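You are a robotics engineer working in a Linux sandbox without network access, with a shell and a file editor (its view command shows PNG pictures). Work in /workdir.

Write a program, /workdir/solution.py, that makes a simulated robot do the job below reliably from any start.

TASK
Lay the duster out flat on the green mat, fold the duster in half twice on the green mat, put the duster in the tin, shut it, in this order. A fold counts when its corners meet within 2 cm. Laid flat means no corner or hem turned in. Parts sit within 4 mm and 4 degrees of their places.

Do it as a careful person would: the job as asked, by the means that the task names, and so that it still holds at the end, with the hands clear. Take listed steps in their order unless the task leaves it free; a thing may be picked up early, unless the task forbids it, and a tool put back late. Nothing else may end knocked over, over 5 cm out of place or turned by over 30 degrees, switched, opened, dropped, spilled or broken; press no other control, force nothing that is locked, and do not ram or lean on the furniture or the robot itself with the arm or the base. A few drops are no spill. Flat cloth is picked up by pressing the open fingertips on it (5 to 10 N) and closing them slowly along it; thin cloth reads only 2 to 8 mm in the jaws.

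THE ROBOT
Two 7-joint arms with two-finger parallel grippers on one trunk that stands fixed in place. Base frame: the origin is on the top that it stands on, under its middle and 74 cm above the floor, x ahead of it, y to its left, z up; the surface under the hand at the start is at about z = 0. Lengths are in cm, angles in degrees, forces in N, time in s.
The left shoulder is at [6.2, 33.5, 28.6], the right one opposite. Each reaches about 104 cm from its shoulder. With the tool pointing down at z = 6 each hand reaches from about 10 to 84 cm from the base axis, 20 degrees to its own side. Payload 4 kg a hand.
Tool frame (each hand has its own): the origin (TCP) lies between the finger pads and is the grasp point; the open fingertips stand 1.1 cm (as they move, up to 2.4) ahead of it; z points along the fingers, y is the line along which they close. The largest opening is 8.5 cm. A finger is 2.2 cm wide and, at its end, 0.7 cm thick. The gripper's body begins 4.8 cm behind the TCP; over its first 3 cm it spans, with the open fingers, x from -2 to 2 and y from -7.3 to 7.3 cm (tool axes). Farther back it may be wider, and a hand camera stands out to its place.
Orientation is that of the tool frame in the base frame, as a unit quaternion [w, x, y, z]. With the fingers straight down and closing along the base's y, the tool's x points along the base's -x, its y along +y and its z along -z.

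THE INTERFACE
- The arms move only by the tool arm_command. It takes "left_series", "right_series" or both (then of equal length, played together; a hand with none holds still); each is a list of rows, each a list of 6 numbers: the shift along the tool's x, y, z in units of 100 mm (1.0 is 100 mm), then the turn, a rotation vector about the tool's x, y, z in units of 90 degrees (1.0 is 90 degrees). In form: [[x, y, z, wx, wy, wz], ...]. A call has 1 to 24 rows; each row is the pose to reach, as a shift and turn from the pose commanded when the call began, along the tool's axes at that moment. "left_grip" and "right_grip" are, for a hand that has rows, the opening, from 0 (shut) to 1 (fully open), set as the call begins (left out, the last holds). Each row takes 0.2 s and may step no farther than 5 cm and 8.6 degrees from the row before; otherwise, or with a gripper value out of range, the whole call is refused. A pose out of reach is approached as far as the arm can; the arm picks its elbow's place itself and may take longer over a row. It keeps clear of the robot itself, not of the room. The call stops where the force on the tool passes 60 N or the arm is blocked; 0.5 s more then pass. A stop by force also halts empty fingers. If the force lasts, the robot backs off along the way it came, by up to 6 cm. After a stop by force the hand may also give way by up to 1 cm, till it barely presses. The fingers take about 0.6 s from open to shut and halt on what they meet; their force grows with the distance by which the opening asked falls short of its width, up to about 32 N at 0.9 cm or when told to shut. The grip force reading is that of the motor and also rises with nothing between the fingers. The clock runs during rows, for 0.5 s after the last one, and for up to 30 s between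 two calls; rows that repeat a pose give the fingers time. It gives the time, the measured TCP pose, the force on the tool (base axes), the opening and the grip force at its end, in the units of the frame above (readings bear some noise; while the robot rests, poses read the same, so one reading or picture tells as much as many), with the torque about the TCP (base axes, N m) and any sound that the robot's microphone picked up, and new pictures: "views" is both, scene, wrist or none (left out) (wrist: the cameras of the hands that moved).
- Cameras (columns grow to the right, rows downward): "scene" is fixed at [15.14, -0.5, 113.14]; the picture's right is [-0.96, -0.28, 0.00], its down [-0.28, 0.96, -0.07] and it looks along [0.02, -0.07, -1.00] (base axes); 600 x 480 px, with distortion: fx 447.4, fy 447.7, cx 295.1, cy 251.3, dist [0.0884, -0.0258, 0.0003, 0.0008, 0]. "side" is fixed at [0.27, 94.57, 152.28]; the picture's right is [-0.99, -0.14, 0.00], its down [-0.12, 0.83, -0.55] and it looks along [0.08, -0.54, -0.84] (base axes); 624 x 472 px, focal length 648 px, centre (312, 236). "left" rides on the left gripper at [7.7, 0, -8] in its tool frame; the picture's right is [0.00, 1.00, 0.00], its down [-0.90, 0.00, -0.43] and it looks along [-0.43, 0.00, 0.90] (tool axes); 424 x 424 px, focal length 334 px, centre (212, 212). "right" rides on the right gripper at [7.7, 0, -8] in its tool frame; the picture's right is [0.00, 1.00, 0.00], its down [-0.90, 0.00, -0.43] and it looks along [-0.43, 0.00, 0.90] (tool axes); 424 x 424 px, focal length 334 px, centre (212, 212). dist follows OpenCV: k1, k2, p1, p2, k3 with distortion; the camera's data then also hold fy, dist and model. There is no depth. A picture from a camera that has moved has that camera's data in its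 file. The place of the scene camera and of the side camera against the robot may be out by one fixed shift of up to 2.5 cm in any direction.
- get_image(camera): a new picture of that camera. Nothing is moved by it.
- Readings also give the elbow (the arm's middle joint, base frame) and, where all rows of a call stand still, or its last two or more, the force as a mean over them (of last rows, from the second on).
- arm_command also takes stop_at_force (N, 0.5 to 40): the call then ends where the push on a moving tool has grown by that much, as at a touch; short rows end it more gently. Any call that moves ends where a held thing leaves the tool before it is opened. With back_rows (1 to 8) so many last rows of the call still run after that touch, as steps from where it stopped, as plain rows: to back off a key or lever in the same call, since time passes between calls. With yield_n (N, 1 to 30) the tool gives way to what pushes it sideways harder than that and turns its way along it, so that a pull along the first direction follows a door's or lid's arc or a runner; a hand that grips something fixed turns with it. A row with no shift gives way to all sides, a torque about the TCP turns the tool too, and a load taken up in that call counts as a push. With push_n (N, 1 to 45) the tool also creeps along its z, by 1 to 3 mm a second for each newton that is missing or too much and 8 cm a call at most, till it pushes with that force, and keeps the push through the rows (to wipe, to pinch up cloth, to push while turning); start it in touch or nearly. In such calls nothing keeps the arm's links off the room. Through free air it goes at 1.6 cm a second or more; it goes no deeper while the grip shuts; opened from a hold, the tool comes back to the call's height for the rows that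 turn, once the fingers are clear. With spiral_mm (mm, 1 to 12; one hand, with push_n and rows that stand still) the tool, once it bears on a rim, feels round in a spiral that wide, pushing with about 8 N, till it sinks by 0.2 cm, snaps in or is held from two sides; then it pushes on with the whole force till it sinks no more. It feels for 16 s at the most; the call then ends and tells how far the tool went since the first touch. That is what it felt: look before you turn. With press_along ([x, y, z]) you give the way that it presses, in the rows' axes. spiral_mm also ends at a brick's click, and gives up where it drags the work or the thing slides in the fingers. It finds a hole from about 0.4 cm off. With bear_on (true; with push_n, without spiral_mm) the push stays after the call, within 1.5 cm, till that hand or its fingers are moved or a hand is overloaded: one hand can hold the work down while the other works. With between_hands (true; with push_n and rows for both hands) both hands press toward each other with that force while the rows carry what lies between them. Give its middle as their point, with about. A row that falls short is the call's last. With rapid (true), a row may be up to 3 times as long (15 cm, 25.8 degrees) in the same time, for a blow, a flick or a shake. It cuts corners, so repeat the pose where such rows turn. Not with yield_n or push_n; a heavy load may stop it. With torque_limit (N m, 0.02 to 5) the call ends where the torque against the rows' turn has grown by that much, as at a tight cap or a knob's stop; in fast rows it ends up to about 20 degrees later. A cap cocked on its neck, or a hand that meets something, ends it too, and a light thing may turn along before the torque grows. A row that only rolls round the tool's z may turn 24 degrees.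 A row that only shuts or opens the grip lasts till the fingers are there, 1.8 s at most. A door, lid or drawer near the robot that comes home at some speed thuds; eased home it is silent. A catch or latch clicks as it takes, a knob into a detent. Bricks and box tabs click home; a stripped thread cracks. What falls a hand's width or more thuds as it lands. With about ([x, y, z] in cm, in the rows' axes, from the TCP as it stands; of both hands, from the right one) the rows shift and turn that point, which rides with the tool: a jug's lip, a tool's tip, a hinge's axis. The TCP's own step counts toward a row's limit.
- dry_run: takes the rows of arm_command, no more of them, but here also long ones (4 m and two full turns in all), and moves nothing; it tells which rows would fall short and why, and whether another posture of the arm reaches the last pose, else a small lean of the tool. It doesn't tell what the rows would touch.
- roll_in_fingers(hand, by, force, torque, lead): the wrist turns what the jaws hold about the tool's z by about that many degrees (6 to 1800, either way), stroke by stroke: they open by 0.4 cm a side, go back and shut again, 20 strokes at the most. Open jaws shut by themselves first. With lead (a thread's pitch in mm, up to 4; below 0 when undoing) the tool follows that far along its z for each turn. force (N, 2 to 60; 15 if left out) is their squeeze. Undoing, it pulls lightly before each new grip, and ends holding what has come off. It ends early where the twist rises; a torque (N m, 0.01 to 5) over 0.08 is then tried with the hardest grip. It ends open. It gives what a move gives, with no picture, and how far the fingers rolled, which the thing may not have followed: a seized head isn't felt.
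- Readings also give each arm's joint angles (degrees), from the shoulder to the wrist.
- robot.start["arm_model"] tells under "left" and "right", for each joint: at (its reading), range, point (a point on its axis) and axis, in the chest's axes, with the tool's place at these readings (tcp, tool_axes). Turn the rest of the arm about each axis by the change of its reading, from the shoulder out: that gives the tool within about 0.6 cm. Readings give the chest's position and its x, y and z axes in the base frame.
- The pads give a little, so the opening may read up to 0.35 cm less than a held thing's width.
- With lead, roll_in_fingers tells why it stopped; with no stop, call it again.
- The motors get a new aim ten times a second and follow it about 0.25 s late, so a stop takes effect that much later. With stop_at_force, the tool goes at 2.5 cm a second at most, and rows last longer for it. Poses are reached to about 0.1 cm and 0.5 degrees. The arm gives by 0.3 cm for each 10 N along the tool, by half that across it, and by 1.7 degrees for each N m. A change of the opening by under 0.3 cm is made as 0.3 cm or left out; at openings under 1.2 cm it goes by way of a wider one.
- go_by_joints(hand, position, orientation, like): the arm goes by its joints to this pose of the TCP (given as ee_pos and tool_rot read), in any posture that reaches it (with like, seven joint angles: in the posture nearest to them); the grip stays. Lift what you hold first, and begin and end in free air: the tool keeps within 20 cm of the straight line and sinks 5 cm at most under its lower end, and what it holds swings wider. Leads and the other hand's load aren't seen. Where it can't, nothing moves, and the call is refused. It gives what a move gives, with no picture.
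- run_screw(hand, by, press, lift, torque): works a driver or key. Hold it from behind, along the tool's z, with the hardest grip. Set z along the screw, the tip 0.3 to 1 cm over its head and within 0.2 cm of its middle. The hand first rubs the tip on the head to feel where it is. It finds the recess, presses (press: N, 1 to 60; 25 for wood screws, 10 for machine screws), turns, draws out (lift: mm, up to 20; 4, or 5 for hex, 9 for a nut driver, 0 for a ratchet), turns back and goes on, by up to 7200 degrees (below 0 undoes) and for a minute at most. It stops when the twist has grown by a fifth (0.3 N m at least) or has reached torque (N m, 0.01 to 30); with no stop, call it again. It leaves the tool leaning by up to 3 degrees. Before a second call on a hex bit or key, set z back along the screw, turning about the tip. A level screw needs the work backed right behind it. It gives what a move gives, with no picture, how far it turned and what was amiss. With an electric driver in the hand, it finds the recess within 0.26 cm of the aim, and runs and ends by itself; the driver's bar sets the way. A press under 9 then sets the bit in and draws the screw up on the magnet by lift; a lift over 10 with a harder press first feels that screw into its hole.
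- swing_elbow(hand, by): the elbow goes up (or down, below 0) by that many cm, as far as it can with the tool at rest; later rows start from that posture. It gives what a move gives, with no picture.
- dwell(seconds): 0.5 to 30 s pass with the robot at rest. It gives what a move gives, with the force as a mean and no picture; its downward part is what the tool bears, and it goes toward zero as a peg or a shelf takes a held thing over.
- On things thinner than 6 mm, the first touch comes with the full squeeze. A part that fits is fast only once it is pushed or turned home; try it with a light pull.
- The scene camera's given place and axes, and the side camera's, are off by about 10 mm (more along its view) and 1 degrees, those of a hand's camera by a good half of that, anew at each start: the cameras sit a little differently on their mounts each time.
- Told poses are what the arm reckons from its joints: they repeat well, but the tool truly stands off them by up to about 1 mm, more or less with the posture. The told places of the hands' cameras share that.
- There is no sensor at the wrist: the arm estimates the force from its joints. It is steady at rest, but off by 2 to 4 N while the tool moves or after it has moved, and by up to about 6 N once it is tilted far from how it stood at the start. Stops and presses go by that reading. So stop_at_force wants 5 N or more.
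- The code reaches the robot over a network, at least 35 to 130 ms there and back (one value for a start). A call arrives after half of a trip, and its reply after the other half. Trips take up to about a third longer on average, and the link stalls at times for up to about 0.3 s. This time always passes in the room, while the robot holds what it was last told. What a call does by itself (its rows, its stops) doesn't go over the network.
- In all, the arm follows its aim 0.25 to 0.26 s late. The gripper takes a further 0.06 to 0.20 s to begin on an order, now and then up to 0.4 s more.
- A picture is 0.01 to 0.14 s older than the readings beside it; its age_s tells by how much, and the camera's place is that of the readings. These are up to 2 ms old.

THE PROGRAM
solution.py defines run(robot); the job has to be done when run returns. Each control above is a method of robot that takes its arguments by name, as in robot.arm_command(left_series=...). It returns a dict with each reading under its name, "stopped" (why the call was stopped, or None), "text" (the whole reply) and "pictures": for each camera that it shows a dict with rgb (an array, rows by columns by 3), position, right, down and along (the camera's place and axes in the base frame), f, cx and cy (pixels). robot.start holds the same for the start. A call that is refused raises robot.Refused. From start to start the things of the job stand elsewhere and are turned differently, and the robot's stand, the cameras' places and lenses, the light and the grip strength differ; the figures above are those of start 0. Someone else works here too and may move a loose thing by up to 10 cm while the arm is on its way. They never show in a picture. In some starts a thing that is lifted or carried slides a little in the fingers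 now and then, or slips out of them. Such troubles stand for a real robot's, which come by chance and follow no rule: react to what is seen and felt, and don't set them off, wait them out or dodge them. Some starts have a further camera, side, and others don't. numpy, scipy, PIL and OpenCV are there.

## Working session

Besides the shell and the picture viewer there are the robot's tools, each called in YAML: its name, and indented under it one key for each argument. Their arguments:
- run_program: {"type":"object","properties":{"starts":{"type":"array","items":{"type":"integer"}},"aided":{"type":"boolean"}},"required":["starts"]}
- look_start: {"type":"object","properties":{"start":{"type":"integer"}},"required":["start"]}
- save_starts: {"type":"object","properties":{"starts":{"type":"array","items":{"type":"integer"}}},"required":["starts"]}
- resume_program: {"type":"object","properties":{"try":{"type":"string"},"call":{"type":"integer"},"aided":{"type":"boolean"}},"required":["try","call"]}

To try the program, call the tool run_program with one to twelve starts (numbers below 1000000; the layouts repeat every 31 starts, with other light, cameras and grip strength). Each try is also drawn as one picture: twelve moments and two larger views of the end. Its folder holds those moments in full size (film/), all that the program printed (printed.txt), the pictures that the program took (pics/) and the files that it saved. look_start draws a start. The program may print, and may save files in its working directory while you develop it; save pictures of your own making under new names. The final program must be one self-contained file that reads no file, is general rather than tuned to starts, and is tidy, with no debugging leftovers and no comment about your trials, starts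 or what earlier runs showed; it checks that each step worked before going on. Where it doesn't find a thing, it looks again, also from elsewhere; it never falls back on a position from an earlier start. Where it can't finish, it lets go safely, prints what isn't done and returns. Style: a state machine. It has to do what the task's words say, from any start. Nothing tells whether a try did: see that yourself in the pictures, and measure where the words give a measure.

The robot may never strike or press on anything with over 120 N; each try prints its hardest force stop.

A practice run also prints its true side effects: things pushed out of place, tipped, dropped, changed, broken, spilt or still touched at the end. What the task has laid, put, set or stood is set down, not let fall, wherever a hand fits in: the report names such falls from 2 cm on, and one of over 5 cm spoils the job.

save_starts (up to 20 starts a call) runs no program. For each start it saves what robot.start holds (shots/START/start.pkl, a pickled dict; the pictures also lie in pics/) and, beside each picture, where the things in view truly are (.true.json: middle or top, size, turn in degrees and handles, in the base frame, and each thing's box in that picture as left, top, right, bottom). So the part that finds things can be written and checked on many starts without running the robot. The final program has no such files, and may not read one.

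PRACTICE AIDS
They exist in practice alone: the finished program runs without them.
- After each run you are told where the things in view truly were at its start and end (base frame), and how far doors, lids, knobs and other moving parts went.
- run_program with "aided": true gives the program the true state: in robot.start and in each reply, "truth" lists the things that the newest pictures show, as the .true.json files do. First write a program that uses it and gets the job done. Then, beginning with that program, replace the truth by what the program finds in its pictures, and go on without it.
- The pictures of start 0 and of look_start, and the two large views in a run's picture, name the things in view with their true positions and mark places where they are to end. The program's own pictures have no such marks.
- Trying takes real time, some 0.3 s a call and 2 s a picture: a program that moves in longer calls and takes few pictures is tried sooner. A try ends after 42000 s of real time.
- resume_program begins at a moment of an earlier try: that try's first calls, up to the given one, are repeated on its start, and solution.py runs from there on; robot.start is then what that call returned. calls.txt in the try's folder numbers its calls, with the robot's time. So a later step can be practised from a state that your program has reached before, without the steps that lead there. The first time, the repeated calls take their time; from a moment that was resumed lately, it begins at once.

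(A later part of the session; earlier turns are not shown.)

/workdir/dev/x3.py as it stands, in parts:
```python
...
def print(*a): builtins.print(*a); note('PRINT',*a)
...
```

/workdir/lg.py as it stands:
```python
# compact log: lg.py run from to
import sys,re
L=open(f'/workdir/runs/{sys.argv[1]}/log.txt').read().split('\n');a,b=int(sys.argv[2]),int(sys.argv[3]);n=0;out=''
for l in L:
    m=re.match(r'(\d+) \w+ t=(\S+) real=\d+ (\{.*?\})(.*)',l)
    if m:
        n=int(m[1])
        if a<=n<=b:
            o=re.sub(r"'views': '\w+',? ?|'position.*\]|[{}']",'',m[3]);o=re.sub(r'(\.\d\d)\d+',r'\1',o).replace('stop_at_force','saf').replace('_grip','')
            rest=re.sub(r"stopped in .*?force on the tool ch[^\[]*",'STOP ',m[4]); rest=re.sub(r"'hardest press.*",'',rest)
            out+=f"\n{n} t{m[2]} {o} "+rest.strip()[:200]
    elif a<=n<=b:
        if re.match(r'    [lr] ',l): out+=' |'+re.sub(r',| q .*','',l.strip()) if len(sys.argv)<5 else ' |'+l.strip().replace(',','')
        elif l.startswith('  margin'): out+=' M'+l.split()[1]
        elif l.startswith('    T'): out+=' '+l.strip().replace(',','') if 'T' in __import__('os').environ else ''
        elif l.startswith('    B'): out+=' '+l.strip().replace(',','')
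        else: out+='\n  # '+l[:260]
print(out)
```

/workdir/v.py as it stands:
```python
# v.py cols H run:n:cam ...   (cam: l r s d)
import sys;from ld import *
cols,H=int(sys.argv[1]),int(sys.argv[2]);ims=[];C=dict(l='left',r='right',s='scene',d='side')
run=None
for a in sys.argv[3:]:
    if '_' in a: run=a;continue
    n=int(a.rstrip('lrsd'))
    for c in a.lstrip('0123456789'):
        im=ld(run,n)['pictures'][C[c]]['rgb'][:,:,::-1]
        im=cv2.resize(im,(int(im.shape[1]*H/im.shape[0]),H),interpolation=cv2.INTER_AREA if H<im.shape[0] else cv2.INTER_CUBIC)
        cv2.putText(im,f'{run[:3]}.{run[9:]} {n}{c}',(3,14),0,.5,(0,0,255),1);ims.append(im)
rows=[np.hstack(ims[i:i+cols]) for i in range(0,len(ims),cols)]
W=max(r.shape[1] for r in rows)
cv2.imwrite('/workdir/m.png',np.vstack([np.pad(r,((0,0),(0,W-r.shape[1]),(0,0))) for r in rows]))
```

View /workdir/m.png

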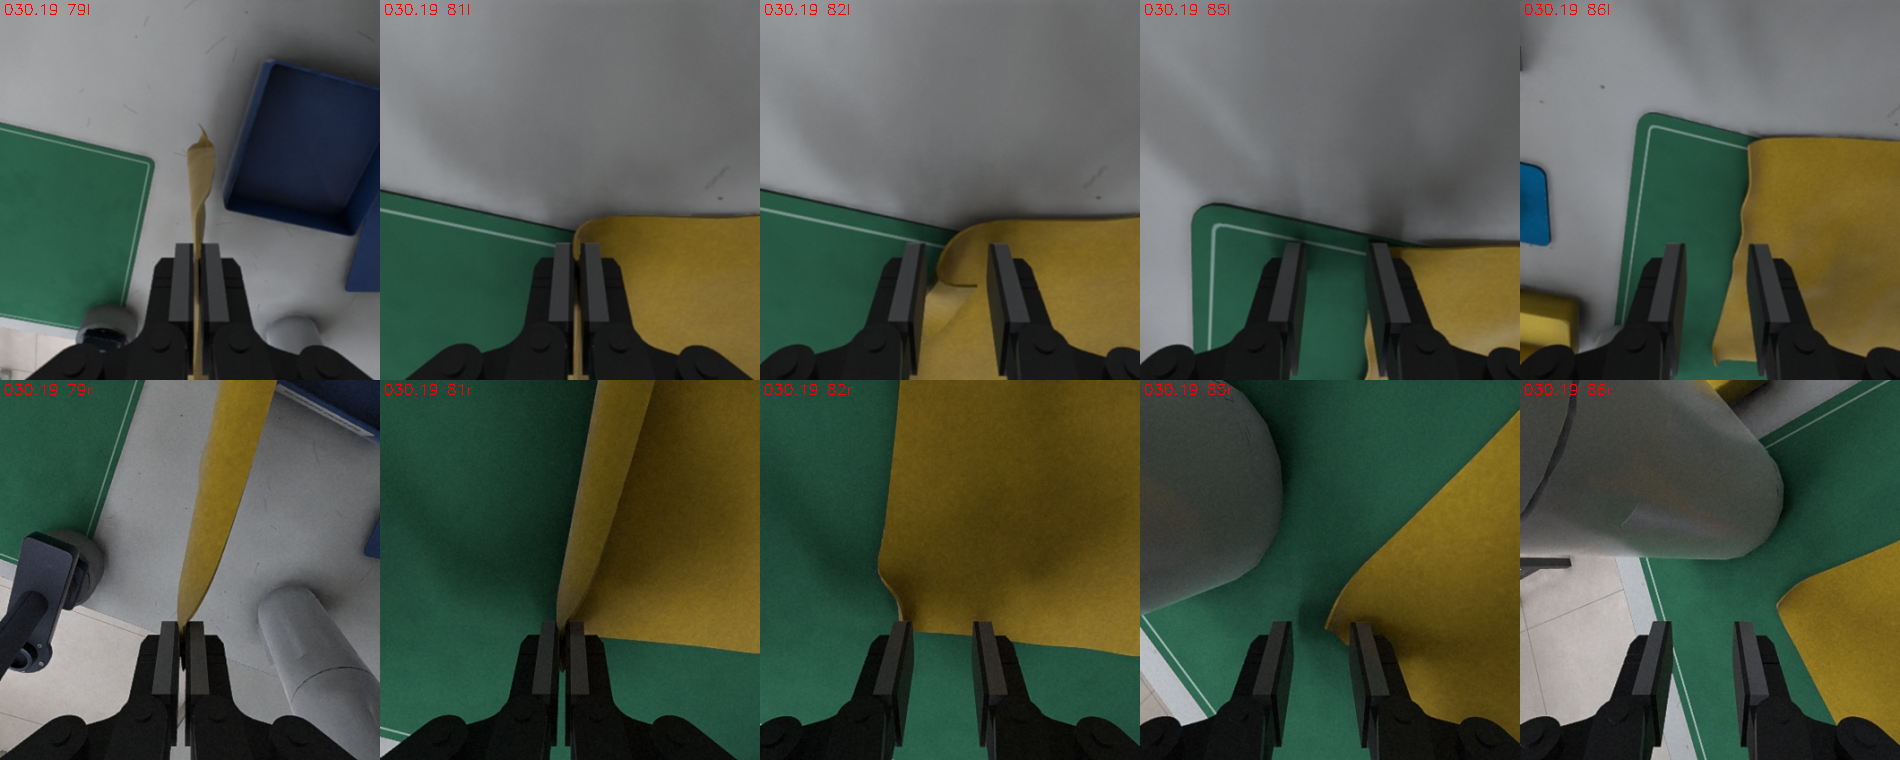

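```bash
cd /workdir && T=1 python3 lg.py 030_start23 196 265 | grep -v '^  # ==' | sed 's/ B tin.*//' | cut -c1-230
```

```text
196 t395.7   |r [24.33 9.28 37.8] F [-0.3 0.9 0.8] w 8.51 0.0 T [[17.8 0.7 1.6] [17.7 0.2 2.1] [17.3 27.9 1.6] [16.9 28.0 0.5]] top 2.1 open 0.49
  # >> V4 M8.9
197 t399.4   |r [45.82 -36.23 26.44] F [-1.8 0.3 -0.5] w 8.51 0.1
  # >> take [. left [23.7, 26.5, 0.6, 0.5, 14.0, 0.1] Tip([23.7, 27.9] -90 q0.00) [1.40 4.40 7.00 90 True True]] M2.0
198 t402.1 left: 0.51  |l [21.83 26.5 13.62] F [0.5 0.7 0.2] w 4.41 0.1
199 t402.9   |l [21.86 26.53 13.63] F [0.5 0.7 0.2] w 4.41 0.0 T [[17.8 0.7 1.6] [17.7 0.2 2.1] [17.3 27.9 1.6] [16.9 28.0 0.5]] top 2.1 open 0.49
200 t404.4 left: 0.51  |l [24.29 26.47 3.86] F [0.7 -0.3 0.6] w 4.41 0.0
201 t405.9 saf: 5 STOP |l [24.27 26.45 2.76] F [0.4 -0.7 1.9] w 4.45 0.1
202 t407.0 push_n: 7.6  |l [24.29 26.45 2.74] F [-0.2 -0.8 6.0] w 4.45 1.0
203 t408.2 left: np.float64(0.42), push_n: 7.6  |l [24.33 26.12 2.83] F [-0.5 -0.2 9.0] w 3.69 0.8
204 t409.3 left: np.float64(0.34), push_n: 7.6  |l [24.35 25.66 2.92] F [-0.4 -0.1 6.8] w 2.7 0.5
205 t410.5 left: np.float64(0.25), push_n: 7.6  |l [24.37 25.43 2.98] F [1.5 0.1 6.6] w 2.09 0.3
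206 t411.6 left: np.float64(0.16), push_n: 7.6  |l [24.37 25.13 2.99] F [1.8 1.7 6.7] w 1.33 0.0
207 t412.8 left: 0.0, push_n: 3.6  |l [24.49 25.11 2.95] F [1.1 0.4 3.6] w 0.46 40.7
208 t413.8   |l [24.49 25.1 2.95] F [1.2 0.5 3.7] w 0.46 41.2 T [[17.8 0.7 1.6] [17.7 0.4 2.1] [18.2 27.5 2.6] [18.3 27.7 2.2]] top 2.6 open 0.47
209 t414.6   |l [24.47 25.12 3.38] F [1.3 -0.8 -1.8] w 0.46 40.8 T [[17.8 0.7 1.6] [17.7 0.4 2.1] [18.1 27.4 2.8] [18.2 27.6 2.4]] top 2.8 open 0.47
210 t417.8   |l [24.14 14.37 12.6] F [0.6 1.2 -0.7] w 0.46 40.2 T [[17.8 0.7 1.6] [17.7 0.4 2.1] [17.4 15.6 11.3] [17.8 16.9 10.1]] top 11.5 open 0.3
211 tNone camera: side ['taken'] T [[17.8 0.7 1.6] [17.7 0.4 2.1] [17.4 15.7 11.4] [17.8 16.9 10.1]] top 11.5 open 0.3
212 t420.5   |l [23.86 3.61 4.19] F [0.2 3.5 -0.4] w 0.42 40.5 T [[17.7 0.8 1.7] [17.6 0.5 2.2] [18.4 4.5 4.4] [17.8 6.6 3.6]] top 5.0 open 0.25
213 tNone camera: side ['taken'] T [[17.7 0.8 1.7] [17.6 0.5 2.2] [18.4 4.5 4.4] [17.8 6.6 3.6]] top 5.0 open 0.25
214 t422.2 left: 0.30  |l [23.85 3.59 4.18] F [0.4 3.4 -0.2] w 2.58 0.0 T [[17.7 0.8 1.7] [17.6 0.5 2.2] [17.9 2.1 2.7] [17.2 3.8 2.8]] top 3.4 open 0.26
215 t424.2   |l [23.91 -1.14 3.5] F [-0.4 1.2 0.0] w 2.58 0.2
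216 t425.5   |l [23.85 -1.14 13.48] F [0.7 1.2 -1.6] w 2.58 0.0
  # STATE check_folds after call 216
217 t426.6   |l [23.86 -1.13 18.27] F [-0.1 -1.1 -0.9] w 2.58 0.0
218 t431.9 hand: left,   |l [19.99 62.03 28.29] F [1.6 -0.8 -0.3] w 2.58 0.0
219 t432.7   |l [20.03 62.03 28.28] F [1.6 -0.8 -0.3] w 2.58 0.0 M10.9
220 t436.8 right: 1.0  |r [18.8 6.97 37.84] F [0.2 -0.2 -0.8] w 8.51 0.1
221 t438.3   |r [18.68 6.99 37.86] F [0.3 -0.3 -0.6] w 8.51 0.0 T [[17.2 0.5 1.0] [17.1 0.2 1.3] [17.2 0.6 1.4] [16.9 1.0 1.8]] top 2.5 open 0.25
  # STATE put_back after call 221 t 438.3 M6.5
222 t441.2 right: 1.0  |r [34.88 -19.76 26.8] F [-1.0 1.3 0.0] w 8.51 0.0
223 t441.9   |r [34.88 -19.71 26.79] F [-0.8 1.5 -0.2] w 8.51 0.1 T [[17.2 0.5 1.0] [17.1 0.2 1.3] [17.2 0.6 1.4] [16.9 1.0 1.8]] top 2.5 open 0.25
  # >> move_tin [. . R([35.86, -15.61] 0.3 [18.6, 18.6] t5.0)] M2.6
224 t444.6 right: 0.42  |r [39.72 -10.6 9.46] F [-0.6 -0.8 -0.5] w 3.61 0.1 M-1.3
225 t447.1 saf: 8  |r [39.69 -10.63 4.46] F [-0.5 -0.4 0.7] w 3.61 0.1 M-1.3
226 t448.5 right: 0.0  |r [39.67 -10.63 4.54] F [-0.8 -1.4 0.9] w 0.27 36.4 M-1.2
227 t450.1   |r [35.82 -6.54 5.71] F [-1.0 -0.4 -1.8] w 0.27 36.3 T [[17.2 0.5 1.0] [17.1 0.2 1.3] [17.2 0.6 1.4] [16.9 1.0 1.8]] top 2.5 open 0.25
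228 t451.6 saf: 6 STOP |r [35.85 -6.58 4.57] F [-1.0 0.2 -1.4] w 0.27 35.8 T [[17.2 0.5 1.0] [17.1 0.2 1.3] [17.2 0.6 1.4] [16.9 1.0 1.8]] top 2.5 open 0.25
229 t453.0 right: 0.35  |r [35.84 -6.59 4.55] F [-1.0 -0.6 -0.1] w 3.0 0.0 T [[17.2 0.5 1.0] [17.1 0.2 1.3] [17.2 0.6 1.4] [16.9 1.0 1.8]] top 2.5 open 0.25
230 t454.4   |r [35.8 -6.61 13.58] F [-1.0 -0.5 -0.1] w 3.0 0.1
  # STATE put_back after call 230 t 454.4
231 t456.2 right: 1.0  |r [30.99 -15.68 26.81] F [0.7 0.9 -1.5] w 8.51 0.0
232 t456.9   |r [31.02 -15.64 26.78] F [0.7 0.4 -1.1] w 8.51 0.1 T [[17.2 0.5 1.0] [17.1 0.2 1.3] [17.2 0.6 1.4] [16.9 1.0 1.8]] top 2.5 open 0.25
  # STATE stow after call 232 M7.6
233 t460.1 right: 1.0  |r [18.46 7.3 37.82] F [1.1 -0.3 -1.4] w 8.51 0.0
234 t460.8   |r [18.5 7.26 37.83] F [1.3 0.1 -1.3] w 8.51 0.0 T [[17.2 0.5 1.0] [17.1 0.2 1.3] [17.2 0.6 1.4] [16.9 1.0 1.8]] top 2.5 open 0.25
  # >> take [. right [23.4, 12.6, 0.3, 1.5, 2.0, 0.1] Tip([23.4, 14.2] 271 q0.00) [1.60 5.00 7.00 90 True False]] M11.6
235 t463.2 right: 0.58  |r [18.52 12.52 13.59] F [-1.3 0.4 -0.9] w 5.02 0.0
236 t464.0   |r [18.56 12.51 13.64] F [-1.2 -0.1 -1.0] w 5.02 0.0 T [[17.2 0.5 1.0] [17.1 0.2 1.3] [17.2 0.6 1.4] [16.9 1.0 1.8]] top 2.5 open 0.25
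237 t465.8 right: 0.58  |r [23.45 12.61 3.6] F [-0.4 -0.3 -0.7] w 5.02 0.1
238 t467.3 saf: 5 STOP |r [23.47 12.69 2.63] F [-0.4 -1.2 1.8] w 5.05 0.5
239 t468.2 push_n: 6.3  |r [23.47 12.71 2.59] F [-1.0 -1.8 5.7] w 5.05 1.6
240 t469.8 right: np.float64(0.16), push_n: 6.3  |r [23.61 12.84 2.96] F [1.2 1.1 6.0] w 1.41 1.7
241 t470.9 right: 0.0, push_n: 2.3  |r [23.76 12.93 3.11] F [1.3 1.7 4.5] w 0.87 34.9
242 t471.9   |r [23.76 12.93 3.11] F [1.3 1.8 4.7] w 0.87 35.3 T [[17.5 0.6 1.4] [17.4 0.3 1.8] [17.7 1.4 1.6] [17.1 3.4 1.5]] top 3.1 open 0.25
243 t472.7   |r [23.67 12.57 3.49] F [-0.3 -0.2 0.3] w 0.8 32.9 T [[17.5 0.6 1.3] [17.3 0.3 1.8] [17.6 1.3 1.5] [17.0 3.3 1.4]] top 3.2 open 0.24
244 t475.5   |r [23.61 6.58 24.33] F [-0.2 -0.2 -1.2] w 0.8 32.7 T [[19.0 7.3 8.5] [18.3 6.6 7.6] [18.6 6.1 9.9] [17.5 5.4 12.1]] top 23.4 open 0.09
245 t479.3   |r [36.16 -20.18 19.2] F [-0.3 -0.1 -1.9] w 0.8 32.5 T [[31.4 -20.9 3.6] [30.8 -21.8 2.7] [31.3 -22.0 4.7] [30.1 -22.1 7.1]] top 18.3 open 0.1
246 t480.1   |r [36.18 -20.17 19.24] F [-0.5 0.0 -1.6] w 0.8 33.0 T [[31.5 -19.8 3.5] [31.0 -20.4 2.5] [31.3 -21.3 4.7] [30.1 -21.6 7.0]] top 18.3 open 0.09
247 t482.6   |r [36.04 -18.11 12.21] F [0.1 -0.5 -1.2] w 0.84 33.6 T [[32.0 -19.9 1.1] [31.2 -22.6 0.6] [32.2 -22.6 0.7] [30.1 -23.3 1.5]] top 11.3 open 0.16
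248 t487.4 saf: 12  |r [36.03 -11.71 4.31] F [0.5 -0.9 0.0] w 0.84 33.2 T [[31.4 -19.4 0.8] [30.9 -22.4 0.6] [31.9 -22.4 0.7] [29.2 -21.2 1.3]] top 3.9 open 0.21
249 t488.8 right: 0.33  |r [36.0 -11.72 4.34] F [0.5 -0.2 0.8] w 2.85 0.0 T [[31.3 -19.3 0.8] [30.8 -22.3 0.6] [31.8 -22.2 0.7] [29.0 -21.0 1.4]] top 3.9 open 0.22
250 t490.1   |r [36.0 -11.71 14.38] F [-0.1 0.5 -1.4] w 2.85 0.0
  # STATE check_tin after call 250 t 490.1
251 t491.7 right: 1.0  |r [31.02 -15.72 26.76] F [0.4 0.5 -0.8] w 8.47 0.0
252 t492.4   |r [31.03 -15.71 26.8] F [0.6 0.6 0.2] w 8.47 0.0 T [[31.3 -19.3 0.9] [30.8 -22.3 0.6] [31.8 -22.2 0.7] [29.1 -21.1 1.4]] top 4.3 open 0.22
  # STATE shut after call 252 t 492.4
253 t498.1 hand: right,   |r [37.52 -41.87 23.31] F [1.1 0.2 -2.3] w 8.47 0.1
254 t498.9 right: 1.0  |r [37.52 -41.75 23.46] F [1.0 0.8 -2.4] w 8.47 0.0
255 t499.6   |r [37.51 -41.76 23.44] F [1.1 0.9 -2.1] w 8.47 0.0 T [[31.3 -19.3 0.9] [30.8 -22.3 0.6] [31.8 -22.2 0.7] [29.1 -21.1 1.4]] top 4.3 open 0.22
256 t501.7 right: 0.58  |r [42.43 -41.95 7.94] F [-0.6 -0.5 0.1] w 5.02 0.1 M0.6
257 t503.8 saf: 6  |r [42.33 -41.87 3.99] F [-1.2 -0.3 0.9] w 5.02 0.0 M0.6
258 t505.2 right: 0.0  |r [42.32 -41.87 4.01] F [-1.0 0.1 0.2] w 2.85 40.5 M2.6
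259 t508.5   |r [36.1 -15.75 10.15] F [0.2 -1.2 -1.8] w 2.85 40.7 T [[31.3 -19.3 0.9] [30.8 -22.3 0.6] [31.8 -22.2 0.7] [29.1 -21.1 1.4]] top 4.3 open 0.22
260 t510.4 saf: 6 STOP |r [36.04 -15.73 8.28] F [-0.4 -0.4 1.8] w 2.85 40.8 T [[31.3 -19.3 0.9] [30.8 -22.3 0.6] [31.8 -22.2 0.7] [29.1 -21.1 1.4]] top 4.3 open 0.22
261 t511.6 push_n: 8.2  |r [36.05 -15.71 8.27] F [-1.7 -1.6 7.5] w 2.85 40.8
262 t513.1 right: 0.58  |r [36.05 -15.72 8.27] F [-0.7 0.2 -0.4] w 5.05 0.0 T [[31.3 -19.3 0.9] [30.8 -22.3 0.6] [31.8 -22.2 0.7] [29.1 -21.1 1.4]] top 4.3 open 0.22
263 t514.4   |r [36.06 -15.69 16.0] F [-0.5 1.0 -0.3] w 5.05 0.0
264 t515.9 right: 1.0  |r [31.25 -17.06 27.62] F [-0.4 0.3 -0.3] w 8.51 0.1
265 t516.6   |r [31.21 -17.08 27.6] F [-0.6 -0.2 -0.6] w 8.51 0.1 T [[31.3 -19.3 0.9] [30.8 -22.3 0.6] [31.8 -22.2 0.7] [29.1 -21.1 1.4]] top 4.3 open 0.22
  # 
```

```bash
cd /workdir && python3 v.py 5 380 030_start23 208l 210l 212l 214l 236r 242r 244r 247r 249r 252r 211d 213d; T=1 python3 lg.py 030_start14 221 285 | grep -v '^  # ==' | sed 's/ B tin.*//' | cut -c1-200 | grep ' T ' | head -12
```

```text
221 t454.7   |r [28.6 9.69 37.82] F [1.0 -4.1 1.2] w 8.5 0.0 T [[21.9 5.6 0.4] [20.1 6.2 0.8] [19.9 5.8 2.1] [22.8 8.1 0.3]] top 4.7 open 0.23
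224 t462.9   |r [28.96 18.75 13.69] F [-0.4 -0.6 2.3] w 4.38 0.1 T [[21.9 5.6 0.4] [20.1 6.2 0.8] [19.9 5.8 2.1] [22.8 8.1 0.3]] top 4.7 open 0.23
233 t473.8   |r [28.92 13.65 2.84] F [2.6 0.2 6.2] w 0.38 8.4 T [[21.9 5.5 0.3] [20.0 6.1 0.6] [19.6 5.8 1.8] [22.8 8.1 0.3]] top 4.9 open 0.22
234 t475.6 right: 0.16  |r [28.9 13.6 2.88] F [-1.0 -1.4 2.1] w 1.33 0.0 T [[21.7 5.4 0.3] [19.9 6.0 0.5] [19.3 5.8 1.7] [22.8 8.1 0.3]] top 5.0 open 0.23
236 t482.3   |r [28.7 13.49 3.13] F [0.8 -2.0 1.1] w 0.35 3.7 T [[21.5 5.4 0.3] [19.7 6.0 0.5] [19.1 5.7 1.7] [22.8 8.1 0.3]] top 5.1 open 0.22
237 t485.1   |r [22.67 12.6 24.35] F [-0.1 -2.2 0.5] w 0.35 2.9 T [[26.8 8.1 11.1] [22.4 7.7 8.4] [22.1 4.5 12.6] [26.7 9.7 12.4]] top 25.1 open 0.09
238 t488.7   |r [39.31 -5.87 19.29] F [-1.4 -0.7 -0.6] w 0.35 2.8 T [[43.5 -6.1 5.5] [41.0 -10.8 3.4] [43.8 -12.0 7.3] [43.1 -5.4 7.0]] top 19.7 open 0.1
239 t489.4   |r [39.3 -5.86 19.28] F [-1.4 -1.0 -0.3] w 0.35 3.1 T [[43.7 -6.2 5.6] [41.2 -10.5 3.3] [43.8 -11.8 7.3] [42.8 -5.1 7.1]] top 19.7 open 0.1
240 t491.9   |r [40.86 -4.19 12.26] F [-1.9 -3.3 1.4] w 0.35 3.3 T [[42.8 -8.0 0.6] [39.3 -11.7 0.5] [42.7 -13.3 1.6] [42.8 -6.7 1.4]] top 12.7 open 0.14
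241 t496.7 saf: 12  |r [45.35 0.18 4.26] F [-0.8 -1.9 2.7] w 0.35 3.6 T [[42.9 -7.9 0.6] [39.7 -12.0 1.4] [43.6 -12.8 2.5] [43.1 -6.2 1.6]] top 5.4 open 0.24
242 t498.1 right: 0.27  |r [45.34 0.18 4.25] F [-0.9 -1.8 2.7] w 2.34 0.0 T [[43.0 -8.0 0.6] [39.7 -12.1 1.4] [43.6 -12.9 2.3] [43.1 -6.2 1.5]] top 4.4 open 0.25
245 t501.6   |r [39.07 0.98 26.71] F [-0.1 0.6 3.3] w 8.5 0.0 T [[43.0 -8.0 0.6] [39.7 -12.1 1.4] [43.6 -12.9 2.1] [43.0 -6.5 1.5]] top 4.1 open 0.26
```

View /workdir/m.png

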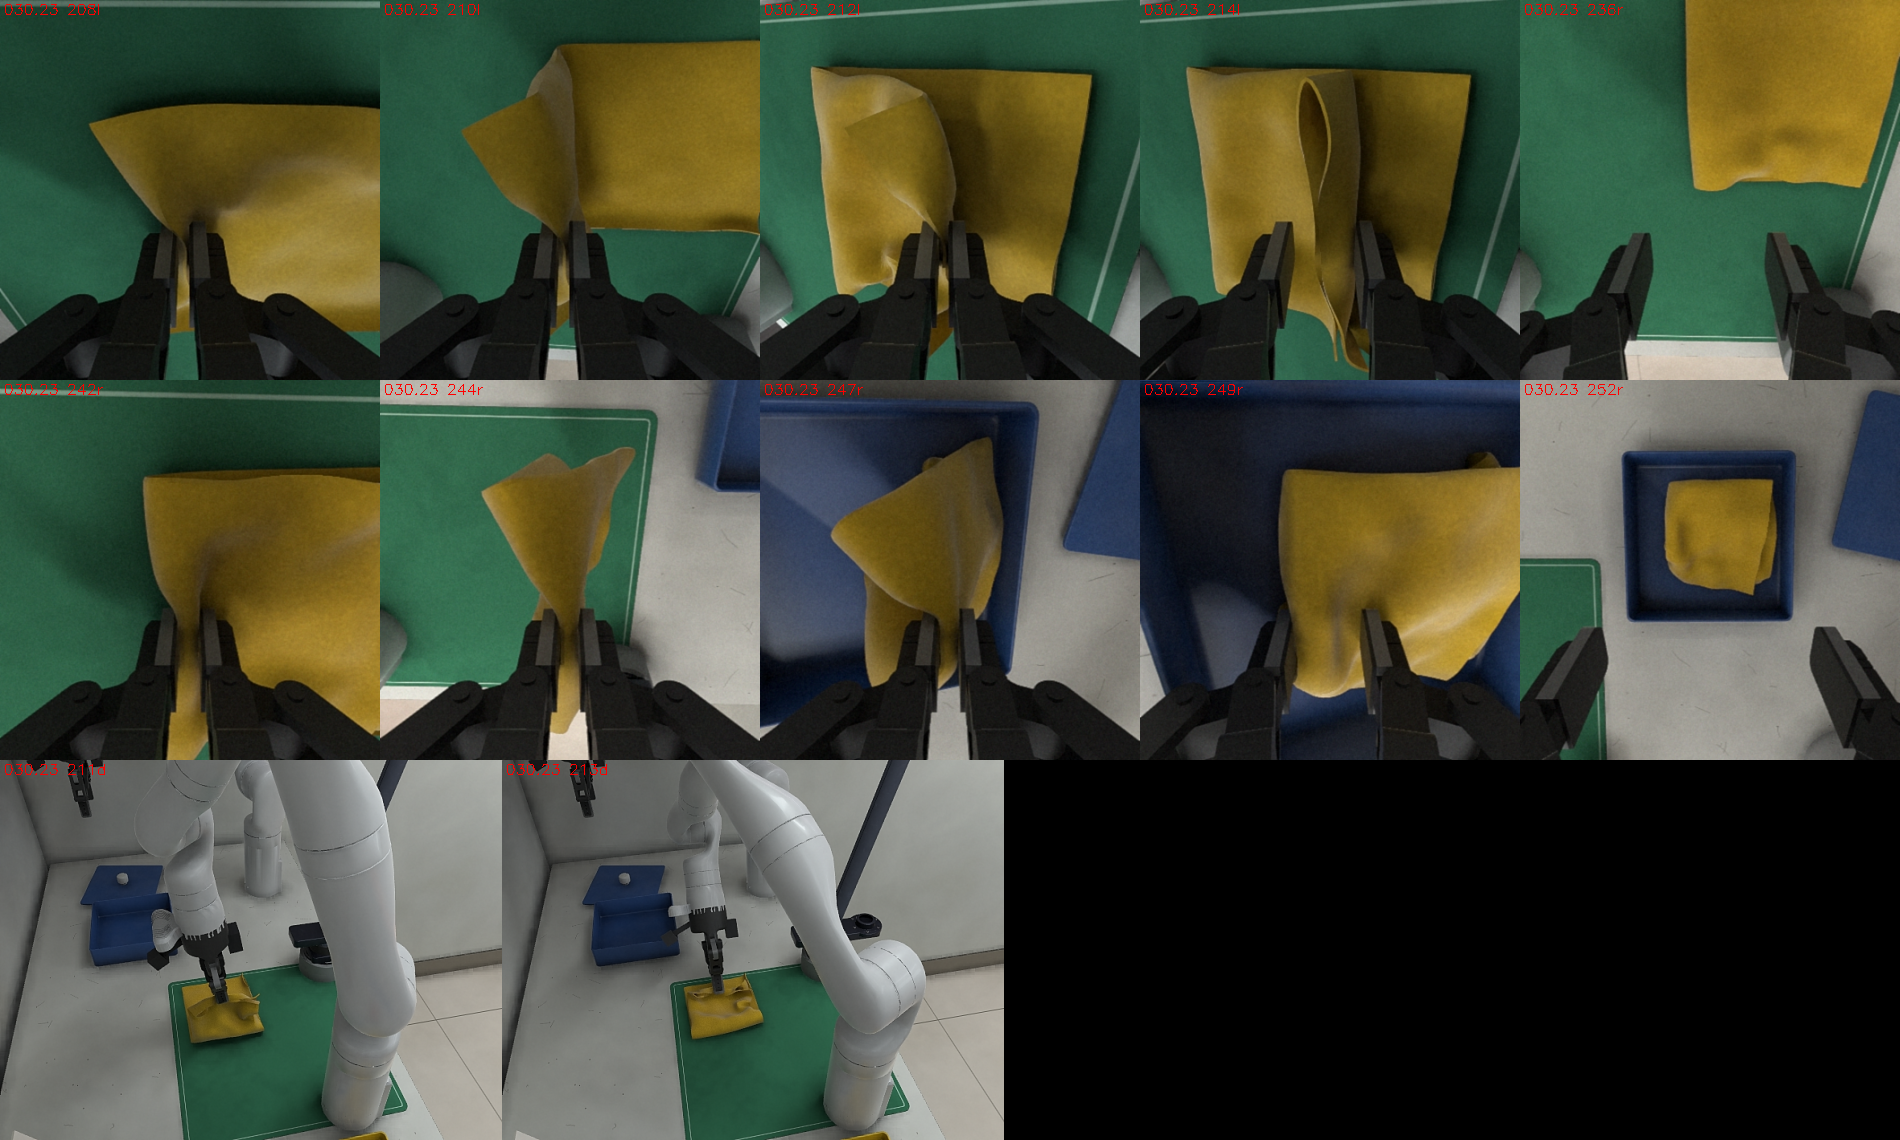

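```bash
cd /workdir && cat > t16.py <<'E'
# pinches (width/force) and troubles per run
import sys,re,glob
for run in sorted(glob.glob(f'runs/{sys.argv[1]}_start*'),key=lambda s:int(s.split('start')[1])):
    out=[];last={};n=0;act=''
    for l in open(run+'/log.txt'):
        m=re.match(r'(\d+) \w+ t=',l)
        if m:
            n=int(m[1])
            if 'left the tool' in l: out.append(f'LEFT@{n}')
            if 'out of reach' in l: out.append(f'REACH@{n}')
            if 'blocked' in l: out.append(f'BLOCK@{n}')
        m=re.match(r'    ([lr]) .* w (\S+) (\S+)',l)
        if m: last[m[1]]=f'{float(m[2]):.2f}/{float(m[3]):.0f}'
        m=re.match(r'>> (drag|lay|V\d)|STATE (fold_once|stow|fold_twice)',l)
        if m: out.append('|'+(m[1] or m[2]))
        if l.startswith('== pinch'): h=l.split()[3][0]; out.append(h+last[h])
        if l.startswith('PRINT'): out.append(f'!{n}:'+l.split(':')[-1].strip()[-22:].replace(' ','_'))
    print(run[9:],*out)
E
python3 t16.py 030; grep -h "left the tool" runs/030_start*/log.txt | cut -c1-260 | head
```

```text
start0 |drag l0.72/26 |lay r0.24/29 l0.24/32 |lay r0.24/32 l0.24/32 |lay r0.16/32 l0.20/32 |lay LEFT@177 r0.00/26 LEFT@187 r0.00/26 LEFT@197 r0.00/24 !198:_come_into_the_fingers |lay r0.32/5 l0.20/32 |lay r0.20/32 l0.28/32 |lay r0.24/33 l0.24/32 |lay r0.84/32 l0.68/19 |lay r0.20/32 l0.28/12 !369:PRINT_ENOUGH
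start1 |drag l0.24/45 |lay r0.27/6 l0.68/33 |lay r0.20/45 l0.20/44 |fold_once r0.20/45 l0.20/45 |fold_twice |V1 r0.41/11 l0.20/45 |stow r0.32/45
start2 |drag l0.20/34 |lay r0.00/0 r0.25/34 l0.25/12 REACH@110 REACH@112 |lay r0.17/34 l0.25/34 REACH@156 REACH@158 |fold_once r0.25/34 l0.25/34 |fold_twice |V2 r0.25/34 l0.00/27 l0.20/33 |stow r0.28/16 |drag l0.31/34 |lay r0.17/31 l0.20/34 |lay r0.17/33 l0.25/34 REACH@392 !392:PRINT_ENOUGH
start3 |drag l0.12/33 LEFT@47 !47:ped_out_of_the_fingers |lay r0.24/33 l0.24/32 |lay r0.28/32 l0.24/33 |fold_once r0.24/12 l0.28/6 |fold_twice |V0 r0.20/5 l0.20/33 |stow r0.24/8 |drag l0.20/32 |lay r0.24/33 l0.48/20 |lay r0.44/7 l0.24/33 !383:PRINT_ENOUGH
start4 |drag l0.05/40 LEFT@47 !47:ped_out_of_the_fingers |drag l0.00/32 l0.17/41 |lay r0.17/41 l0.19/41 |fold_once r0.19/41 l0.19/41 !156:row_can;_nothing_moved |lay r0.24/40 l0.00/33 l0.00/33 l0.19/41 |lay r0.31/40 l0.24/41 |lay r0.24/40 l0.24/41 |lay r0.24/40 l0.19/41 |lay r0.24/8 l0.24/40 !367:PRINT_ENOUGH
start5 |drag l0.19/41 |lay r0.24/40 l0.24/41 |lay r0.24/41 l0.00/33 l0.19/41 |lay r0.00/33 r0.29/41 l0.24/15 REACH@173 REACH@175 |lay r0.19/41 l0.24/41 REACH@210 REACH@212 |lay r0.24/41 l0.29/6 REACH@246 REACH@249 |lay r0.24/41 l0.40/41 REACH@281 REACH@283 |lay r0.24/41 l0.24/41 REACH@318 REACH@322 |lay r0.24/41 l0.83/33 REACH@353 !353:PRINT_ENOUGH
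start6 |drag l0.33/41 |lay r0.20/40 l0.17/41 |lay r0.23/38 l0.26/7 |fold_once r0.23/9 l0.17/41 |fold_twice |V0 r0.23/40 l0.23/5 |stow r0.20/41 |drag l0.23/41 |lay r0.49/4 l0.40/14 |lay r0.23/41 l0.23/41 !368:PRINT_ENOUGH
start8 |drag l0.00/33 l0.22/42 |lay r0.25/42 l0.25/41 |fold_once r0.14/42 l0.25/42 |fold_twice |V2 r0.29/6 l0.14/42 |stow r0.50/5
start14 |drag l0.21/26 |lay r0.24/26 l0.28/7 REACH@85 REACH@87 |lay r0.24/26 l0.24/26 REACH@118 REACH@120 |fold_once r0.24/26 l0.24/26 |fold_twice |V1 r0.28/25 l0.24/5 |stow r0.35/4
start15 |drag l0.24/34 |lay r0.84/32 l0.29/10 |lay r0.31/4 l0.24/34 LEFT@128 !128:ped_out_of_the_fingers |lay r0.24/34 l0.24/34 |lay r0.17/34 l0.17/33 |lay r0.19/34 l0.19/34 |lay r0.31/13 l0.24/34 |lay r0.19/34 l0.24/34 !379:PRINT_ENOUGH
start19 |drag l0.24/25 |lay r0.24/26 l0.24/26 |fold_once r0.24/26 l0.24/25 |fold_twice |V0 r1.00/24 l0.20/26 |stow r0.20/26 |drag l0.20/26 |lay r0.84/26 l0.16/26 |lay r0.24/26 l0.28/3 |lay r0.32/3 l0.24/26 !392:PRINT_ENOUGH
start23 |drag l0.15/41 |lay r0.23/41 l0.19/40 REACH@92 REACH@94 |lay r0.19/41 l0.19/40 REACH@131 |fold_once r0.19/41 l0.19/40 |fold_twice |V4 l0.46/41 |stow r0.80/33
177 arm_ t=364.4 real=2092 {} stopped in row 1 (right hand): the held thing left the tool; the commanded pose is now the measured one 
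187 arm_ t=375.9 real=2162 {} stopped in row 1 (right hand): the held thing left the tool; the commanded pose is now the measured one 
197 arm_ t=387.6 real=2226 {} stopped in row 1 (right hand): the held thing left the tool; the commanded pose is now the measured one 
128 arm_ t=282.0 real=1739 {'views': 'both'} stopped in row 14 (right hand): the held thing left the tool; the commanded pose is now the measured one 
47 arm_ t=113.7 real=333 {} stopped in row 20 (left hand): the held thing left the tool; the commanded pose is now the measured one 
47 arm_ t=107.7 real=316 {} stopped in row 14 (left hand): the held thing left the tool; the commanded pose is now the measured one 
```

```bash
cd /workdir && for s in 3:205:218 14:173:205 19:134:146; do IFS=: read a b c <<< "$s"; echo "== $a"; T=1 python3 lg.py 030_start$a $b $c | grep -v '^  # ==' | sed 's/ B tin.*//; s/np.float64//' | cut -c1-190 | grep -E 'push_n|STOP|take| T '; done
```

```text
== 3
206 t446.5   |r [17.19 9.31 13.6] F [0.8 0.1 0.3] w 4.48 0.1 T [[17.4 0.6 0.4] [16.9 0.8 0.3] [17.1 28.4 0.7] [17.6 28.0 1.9]] top 1.9 open 0.5
208 t449.8 saf: 5 STOP |r [18.01 14.26 2.62] F [-0.2 0.4 1.7] w 4.48 0.1
209 t450.8 push_n: 6.5  |r [18.03 14.27 2.57] F [0.1 -1.2 6.2] w 4.52 0.9
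210 t452.0 right: (0.42), push_n: 6.5  |r [18.48 14.18 2.66] F [-1.6 -1.4 6.2] w 3.64 0.5
211 t453.2 right: (0.34), push_n: 6.5  |r [18.86 14.15 2.77] F [-0.9 -1.5 8.0] w 2.68 2.0
212 t454.4 right: (0.25), push_n: 6.5  |r [19.14 14.11 2.83] F [-1.3 -0.8 7.3] w 1.92 0.9
213 t455.6 right: (0.16), push_n: 6.5  |r [19.29 14.11 2.85] F [-2.9 -0.2 7.7] w 1.32 2.7
214 t457.3 right: 0.0, push_n: 2.5  |r [19.34 14.24 2.91] F [-0.6 2.1 2.6] w 0.36 3.9
215 t458.4   |r [19.34 14.24 2.91] F [-0.7 2.0 2.7] w 0.36 4.2 T [[17.3 1.0 0.5] [16.9 0.8 0.3] [17.1 28.3 0.7] [17.5 27.2 2.0]] top 2.0 open 0.5
216 t459.8 right: 0.15  |r [19.28 14.21 2.86] F [-1.0 2.1 3.9] w 1.32 0.1 T [[17.3 1.0 0.5] [16.9 0.8 0.3] [17.1 28.3 0.7] [17.5 27.2 1.9]] top 1.9 open 0.5
218 t466.6   |r [19.38 14.11 3.29] F [0.0 1.0 -1.2] w 0.2 4.8 T [[17.3 0.9 0.5] [16.9 0.8 0.3] [17.1 28.3 0.7] [17.5 27.0 2.0]] top 2.4 open 0.5
== 14
174 t365.8   |r [19.0 9.46 13.58] F [-1.5 1.0 1.6] w 4.44 0.0 T [[16.9 0.5 0.6] [17.2 28.0 0.9] [17.8 27.7 1.9] [18.2 0.5 2.1]] top 2.1 open 0.49
176 t369.1 saf: 5 STOP |r [18.14 14.45 2.47] F [-1.3 -1.6 3.7] w 4.44 0.0
177 t370.1 push_n: 9.7  |r [18.22 14.47 2.44] F [-1.1 -1.4 8.0] w 4.48 1.0
178 t371.2 right: (0.42), push_n: 9.7  |r [18.7 14.55 2.51] F [-2.3 -4.2 9.2] w 3.53 1.6
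179 t372.4 right: (0.34), push_n: 9.7  |r [19.03 14.62 2.63] F [-1.3 -2.3 10.2] w 2.55 1.2
180 t373.5 right: (0.25), push_n: 9.7  |r [19.24 14.63 2.62] F [0.1 -4.1 10.3] w 2.03 1.4
181 t374.6 right: (0.16), push_n: 9.7  |r [19.51 14.71 2.66] F [1.9 -0.8 10.0] w 1.12 2.0
182 t375.8 right: 0.0, push_n: 5.7  |r [19.39 14.83 2.66] F [-1.2 -1.8 5.7] w 0.28 25.5
183 t376.7   |r [19.38 14.83 2.66] F [-1.3 -1.8 5.8] w 0.28 26.2 T [[16.3 1.6 0.5] [17.2 27.9 0.8] [17.7 27.8 1.8] [17.9 1.2 1.9]] top 3.3 open 0.47
184 t377.5   |r [19.34 14.72 2.99] F [1.4 -2.3 1.4] w 0.28 25.4 T [[16.3 1.6 0.5] [17.1 27.8 0.8] [17.5 27.4 1.8] [17.9 1.2 1.9]] top 3.6 open 0.45
185 t378.9   |r [18.45 14.69 3.23] F [-0.2 0.3 0.4] w 0.28 25.9 T [[16.3 1.6 0.4] [17.1 27.8 0.8] [17.5 27.4 1.8] [17.5 1.4 1.9]] top 3.9 open 0.45
  # >> take [. left [29.0, 14.2, 0.3, -80.6, 0.3, -2.0] Tip([30.4, 14.2] 179 q0.00) [1.40 4.40 7.00 90 True True]] M2.2
187 t385.8   |l [28.19 19.08 13.67] F [0.9 1.1 0.8] w 4.44 0.1 T [[16.3 1.6 0.4] [17.1 27.8 0.8] [17.4 27.4 1.8] [17.6 1.4 1.9]] top 3.9 open 0.45
189 t388.9 saf: 5 STOP |l [29.03 14.11 2.59] F [2.2 0.8 4.6] w 4.44 0.1 M0.6
190 t389.9 push_n: 7.8  |l [29.07 14.1 2.56] F [1.9 2.0 7.3] w 4.48 1.5 M0.3
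191 t391.0 left: (0.42), push_n: 7.8  |l [28.66 14.03 2.66] F [1.4 2.3 9.5] w 3.71 1.3 M0.0
192 t392.2 left: (0.34), push_n: 7.8  |l [28.26 13.97 2.74] F [0.9 3.3 7.4] w 2.9 0.1 M-0.3
193 t393.5 left: (0.25), push_n: 7.8  |l [27.94 13.93 2.81] F [0.5 3.1 8.4] w 2.17 0.5 M-0.5
194 t394.6 left: (0.16), push_n: 7.8  |l [27.58 13.78 2.83] F [2.5 2.0 7.1] w 1.19 0.9 M-0.3
195 t395.8 left: 0.0, push_n: 3.8  |l [27.63 13.65 2.88] F [4.3 1.1 3.7] w 0.28 3.7 M-0.3
196 t396.7   |l [27.63 13.65 2.88] F [4.2 1.0 3.7] w 0.28 3.6 T [[16.3 1.6 0.4] [17.2 27.8 0.8] [17.4 27.4 1.7] [17.5 1.4 1.9]] top 3.9 open 0.44
197 t398.5 left: 0.15  |l [27.66 13.64 2.91] F [2.3 0.6 0.7] w 1.23 0.0 T [[16.3 1.6 0.4] [17.2 27.8 0.7] [17.4 27.5 1.7] [17.5 1.4 1.9]] top 3.9 open 0.44
199 t405.3   |l [27.54 13.64 3.3] F [0.6 -0.8 0.5] w 0.24 5.0 T [[16.3 1.6 0.4] [17.2 27.8 0.7] [17.4 27.5 1.7] [17.5 1.4 1.9]] top 3.9 open 0.43
200 t409.6   |l [24.31 17.71 17.01] F [2.8 0.2 3.3] w 0.24 4.8 |r [17.49 10.5 17.17] F [0.6 0.3 0.9] w 0.28 25.5 T [[15.7 7.8 4.7] [13.9 10.9 4.6] [10.5 12.6 7.0] [17.7 6.8 5.9]] top 17.7 op
201 t416.3   |l [30.54 18.99 2.97] F [-1.7 -0.8 7.7] w 0.24 4.8 |r [29.92 9.89 3.42] F [-5.2 0.1 6.0] w 0.28 26.6 T [[22.0 5.6 0.4] [20.1 6.2 1.0] [20.4 5.4 2.2] [22.8 8.1 0.3]] top 4.1 open
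202 t418.7 left: 0.27, right: 0.27  |l [30.55 18.96 3.03] F [2.2 -0.3 2.7] w 2.31 0.1 |r [29.94 9.88 3.49] F [-0.8 -3.4 1.0] w 2.27 0.1 T [[22.0 5.6 0.4] [20.1 6.2 0.8] [20.0 5.8 2.0] [22.8 
203 t420.1   |l [30.47 19.02 12.84] F [3.2 0.0 0.9] w 2.31 0.1 |r [30.09 9.8 13.28] F [0.9 -3.8 -0.4] w 2.27 0.1 T [[21.9 5.6 0.4] [20.1 6.2 0.8] [19.9 5.8 2.1] [22.8 8.1 0.3]] top 4.7 open 
== 19
135 t287.9   |r [17.1 9.08 13.73] F [0.8 0.4 -0.4] w 4.48 0.0 T [[17.1 0.3 0.3] [17.8 0.8 1.8] [17.2 27.8 1.9] [17.0 27.9 0.8]] top 1.9 open 0.5
137 t291.1 saf: 5 STOP |r [17.97 13.88 2.61] F [-1.2 0.1 1.8] w 4.48 0.1
138 t292.1 push_n: 8.2  |r [18.04 13.88 2.52] F [-1.2 -1.7 8.1] w 4.56 1.2
139 t293.2 right: (0.42), push_n: 8.2  |r [18.53 13.79 2.6] F [-1.2 -1.8 8.8] w 3.72 2.1
140 t294.4 right: (0.34), push_n: 8.2  |r [18.81 13.71 2.73] F [-0.1 -1.5 8.8] w 2.76 0.8
141 t295.6 right: (0.25), push_n: 8.2  |r [19.12 13.66 2.77] F [-0.7 -1.6 9.1] w 2.08 0.7
142 t296.7 right: (0.16), push_n: 8.2  |r [19.41 13.67 2.81] F [0.6 -0.4 7.3] w 1.36 1.5
143 t298.4 right: 0.0, push_n: 4.2  |r [19.44 13.71 2.84] F [1.5 0.3 3.7] w 1.0 24.9
144 t299.4   |r [19.44 13.71 2.84] F [1.5 0.3 3.7] w 1.0 25.1 T [[16.9 0.6 0.3] [17.7 1.2 1.9] [17.1 27.2 1.8] [16.8 27.4 0.7]] top 2.4 open 0.48
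145 t300.1   |r [19.44 13.7 3.24] F [1.6 0.6 -0.3] w 1.0 24.3 T [[16.9 0.6 0.3] [17.7 1.2 1.9] [17.2 27.3 2.0] [16.8 27.4 0.8]] top 2.7 open 0.48
146 t301.1   |r [19.0 13.75 3.62] F [0.5 1.1 -0.8] w 1.0 24.0 T [[16.9 0.6 0.3] [17.7 1.3 1.9] [17.1 27.3 1.7] [16.8 27.4 0.6]] top 3.0 open 0.48
  # >> take [. left [28.3, 14.1, 0.4, -11.7, 3.9, -0.8] Tip([30.3, 14.1] 180 q0.00) [2.00 3.60 7.50 0 False False]] M2.1
```

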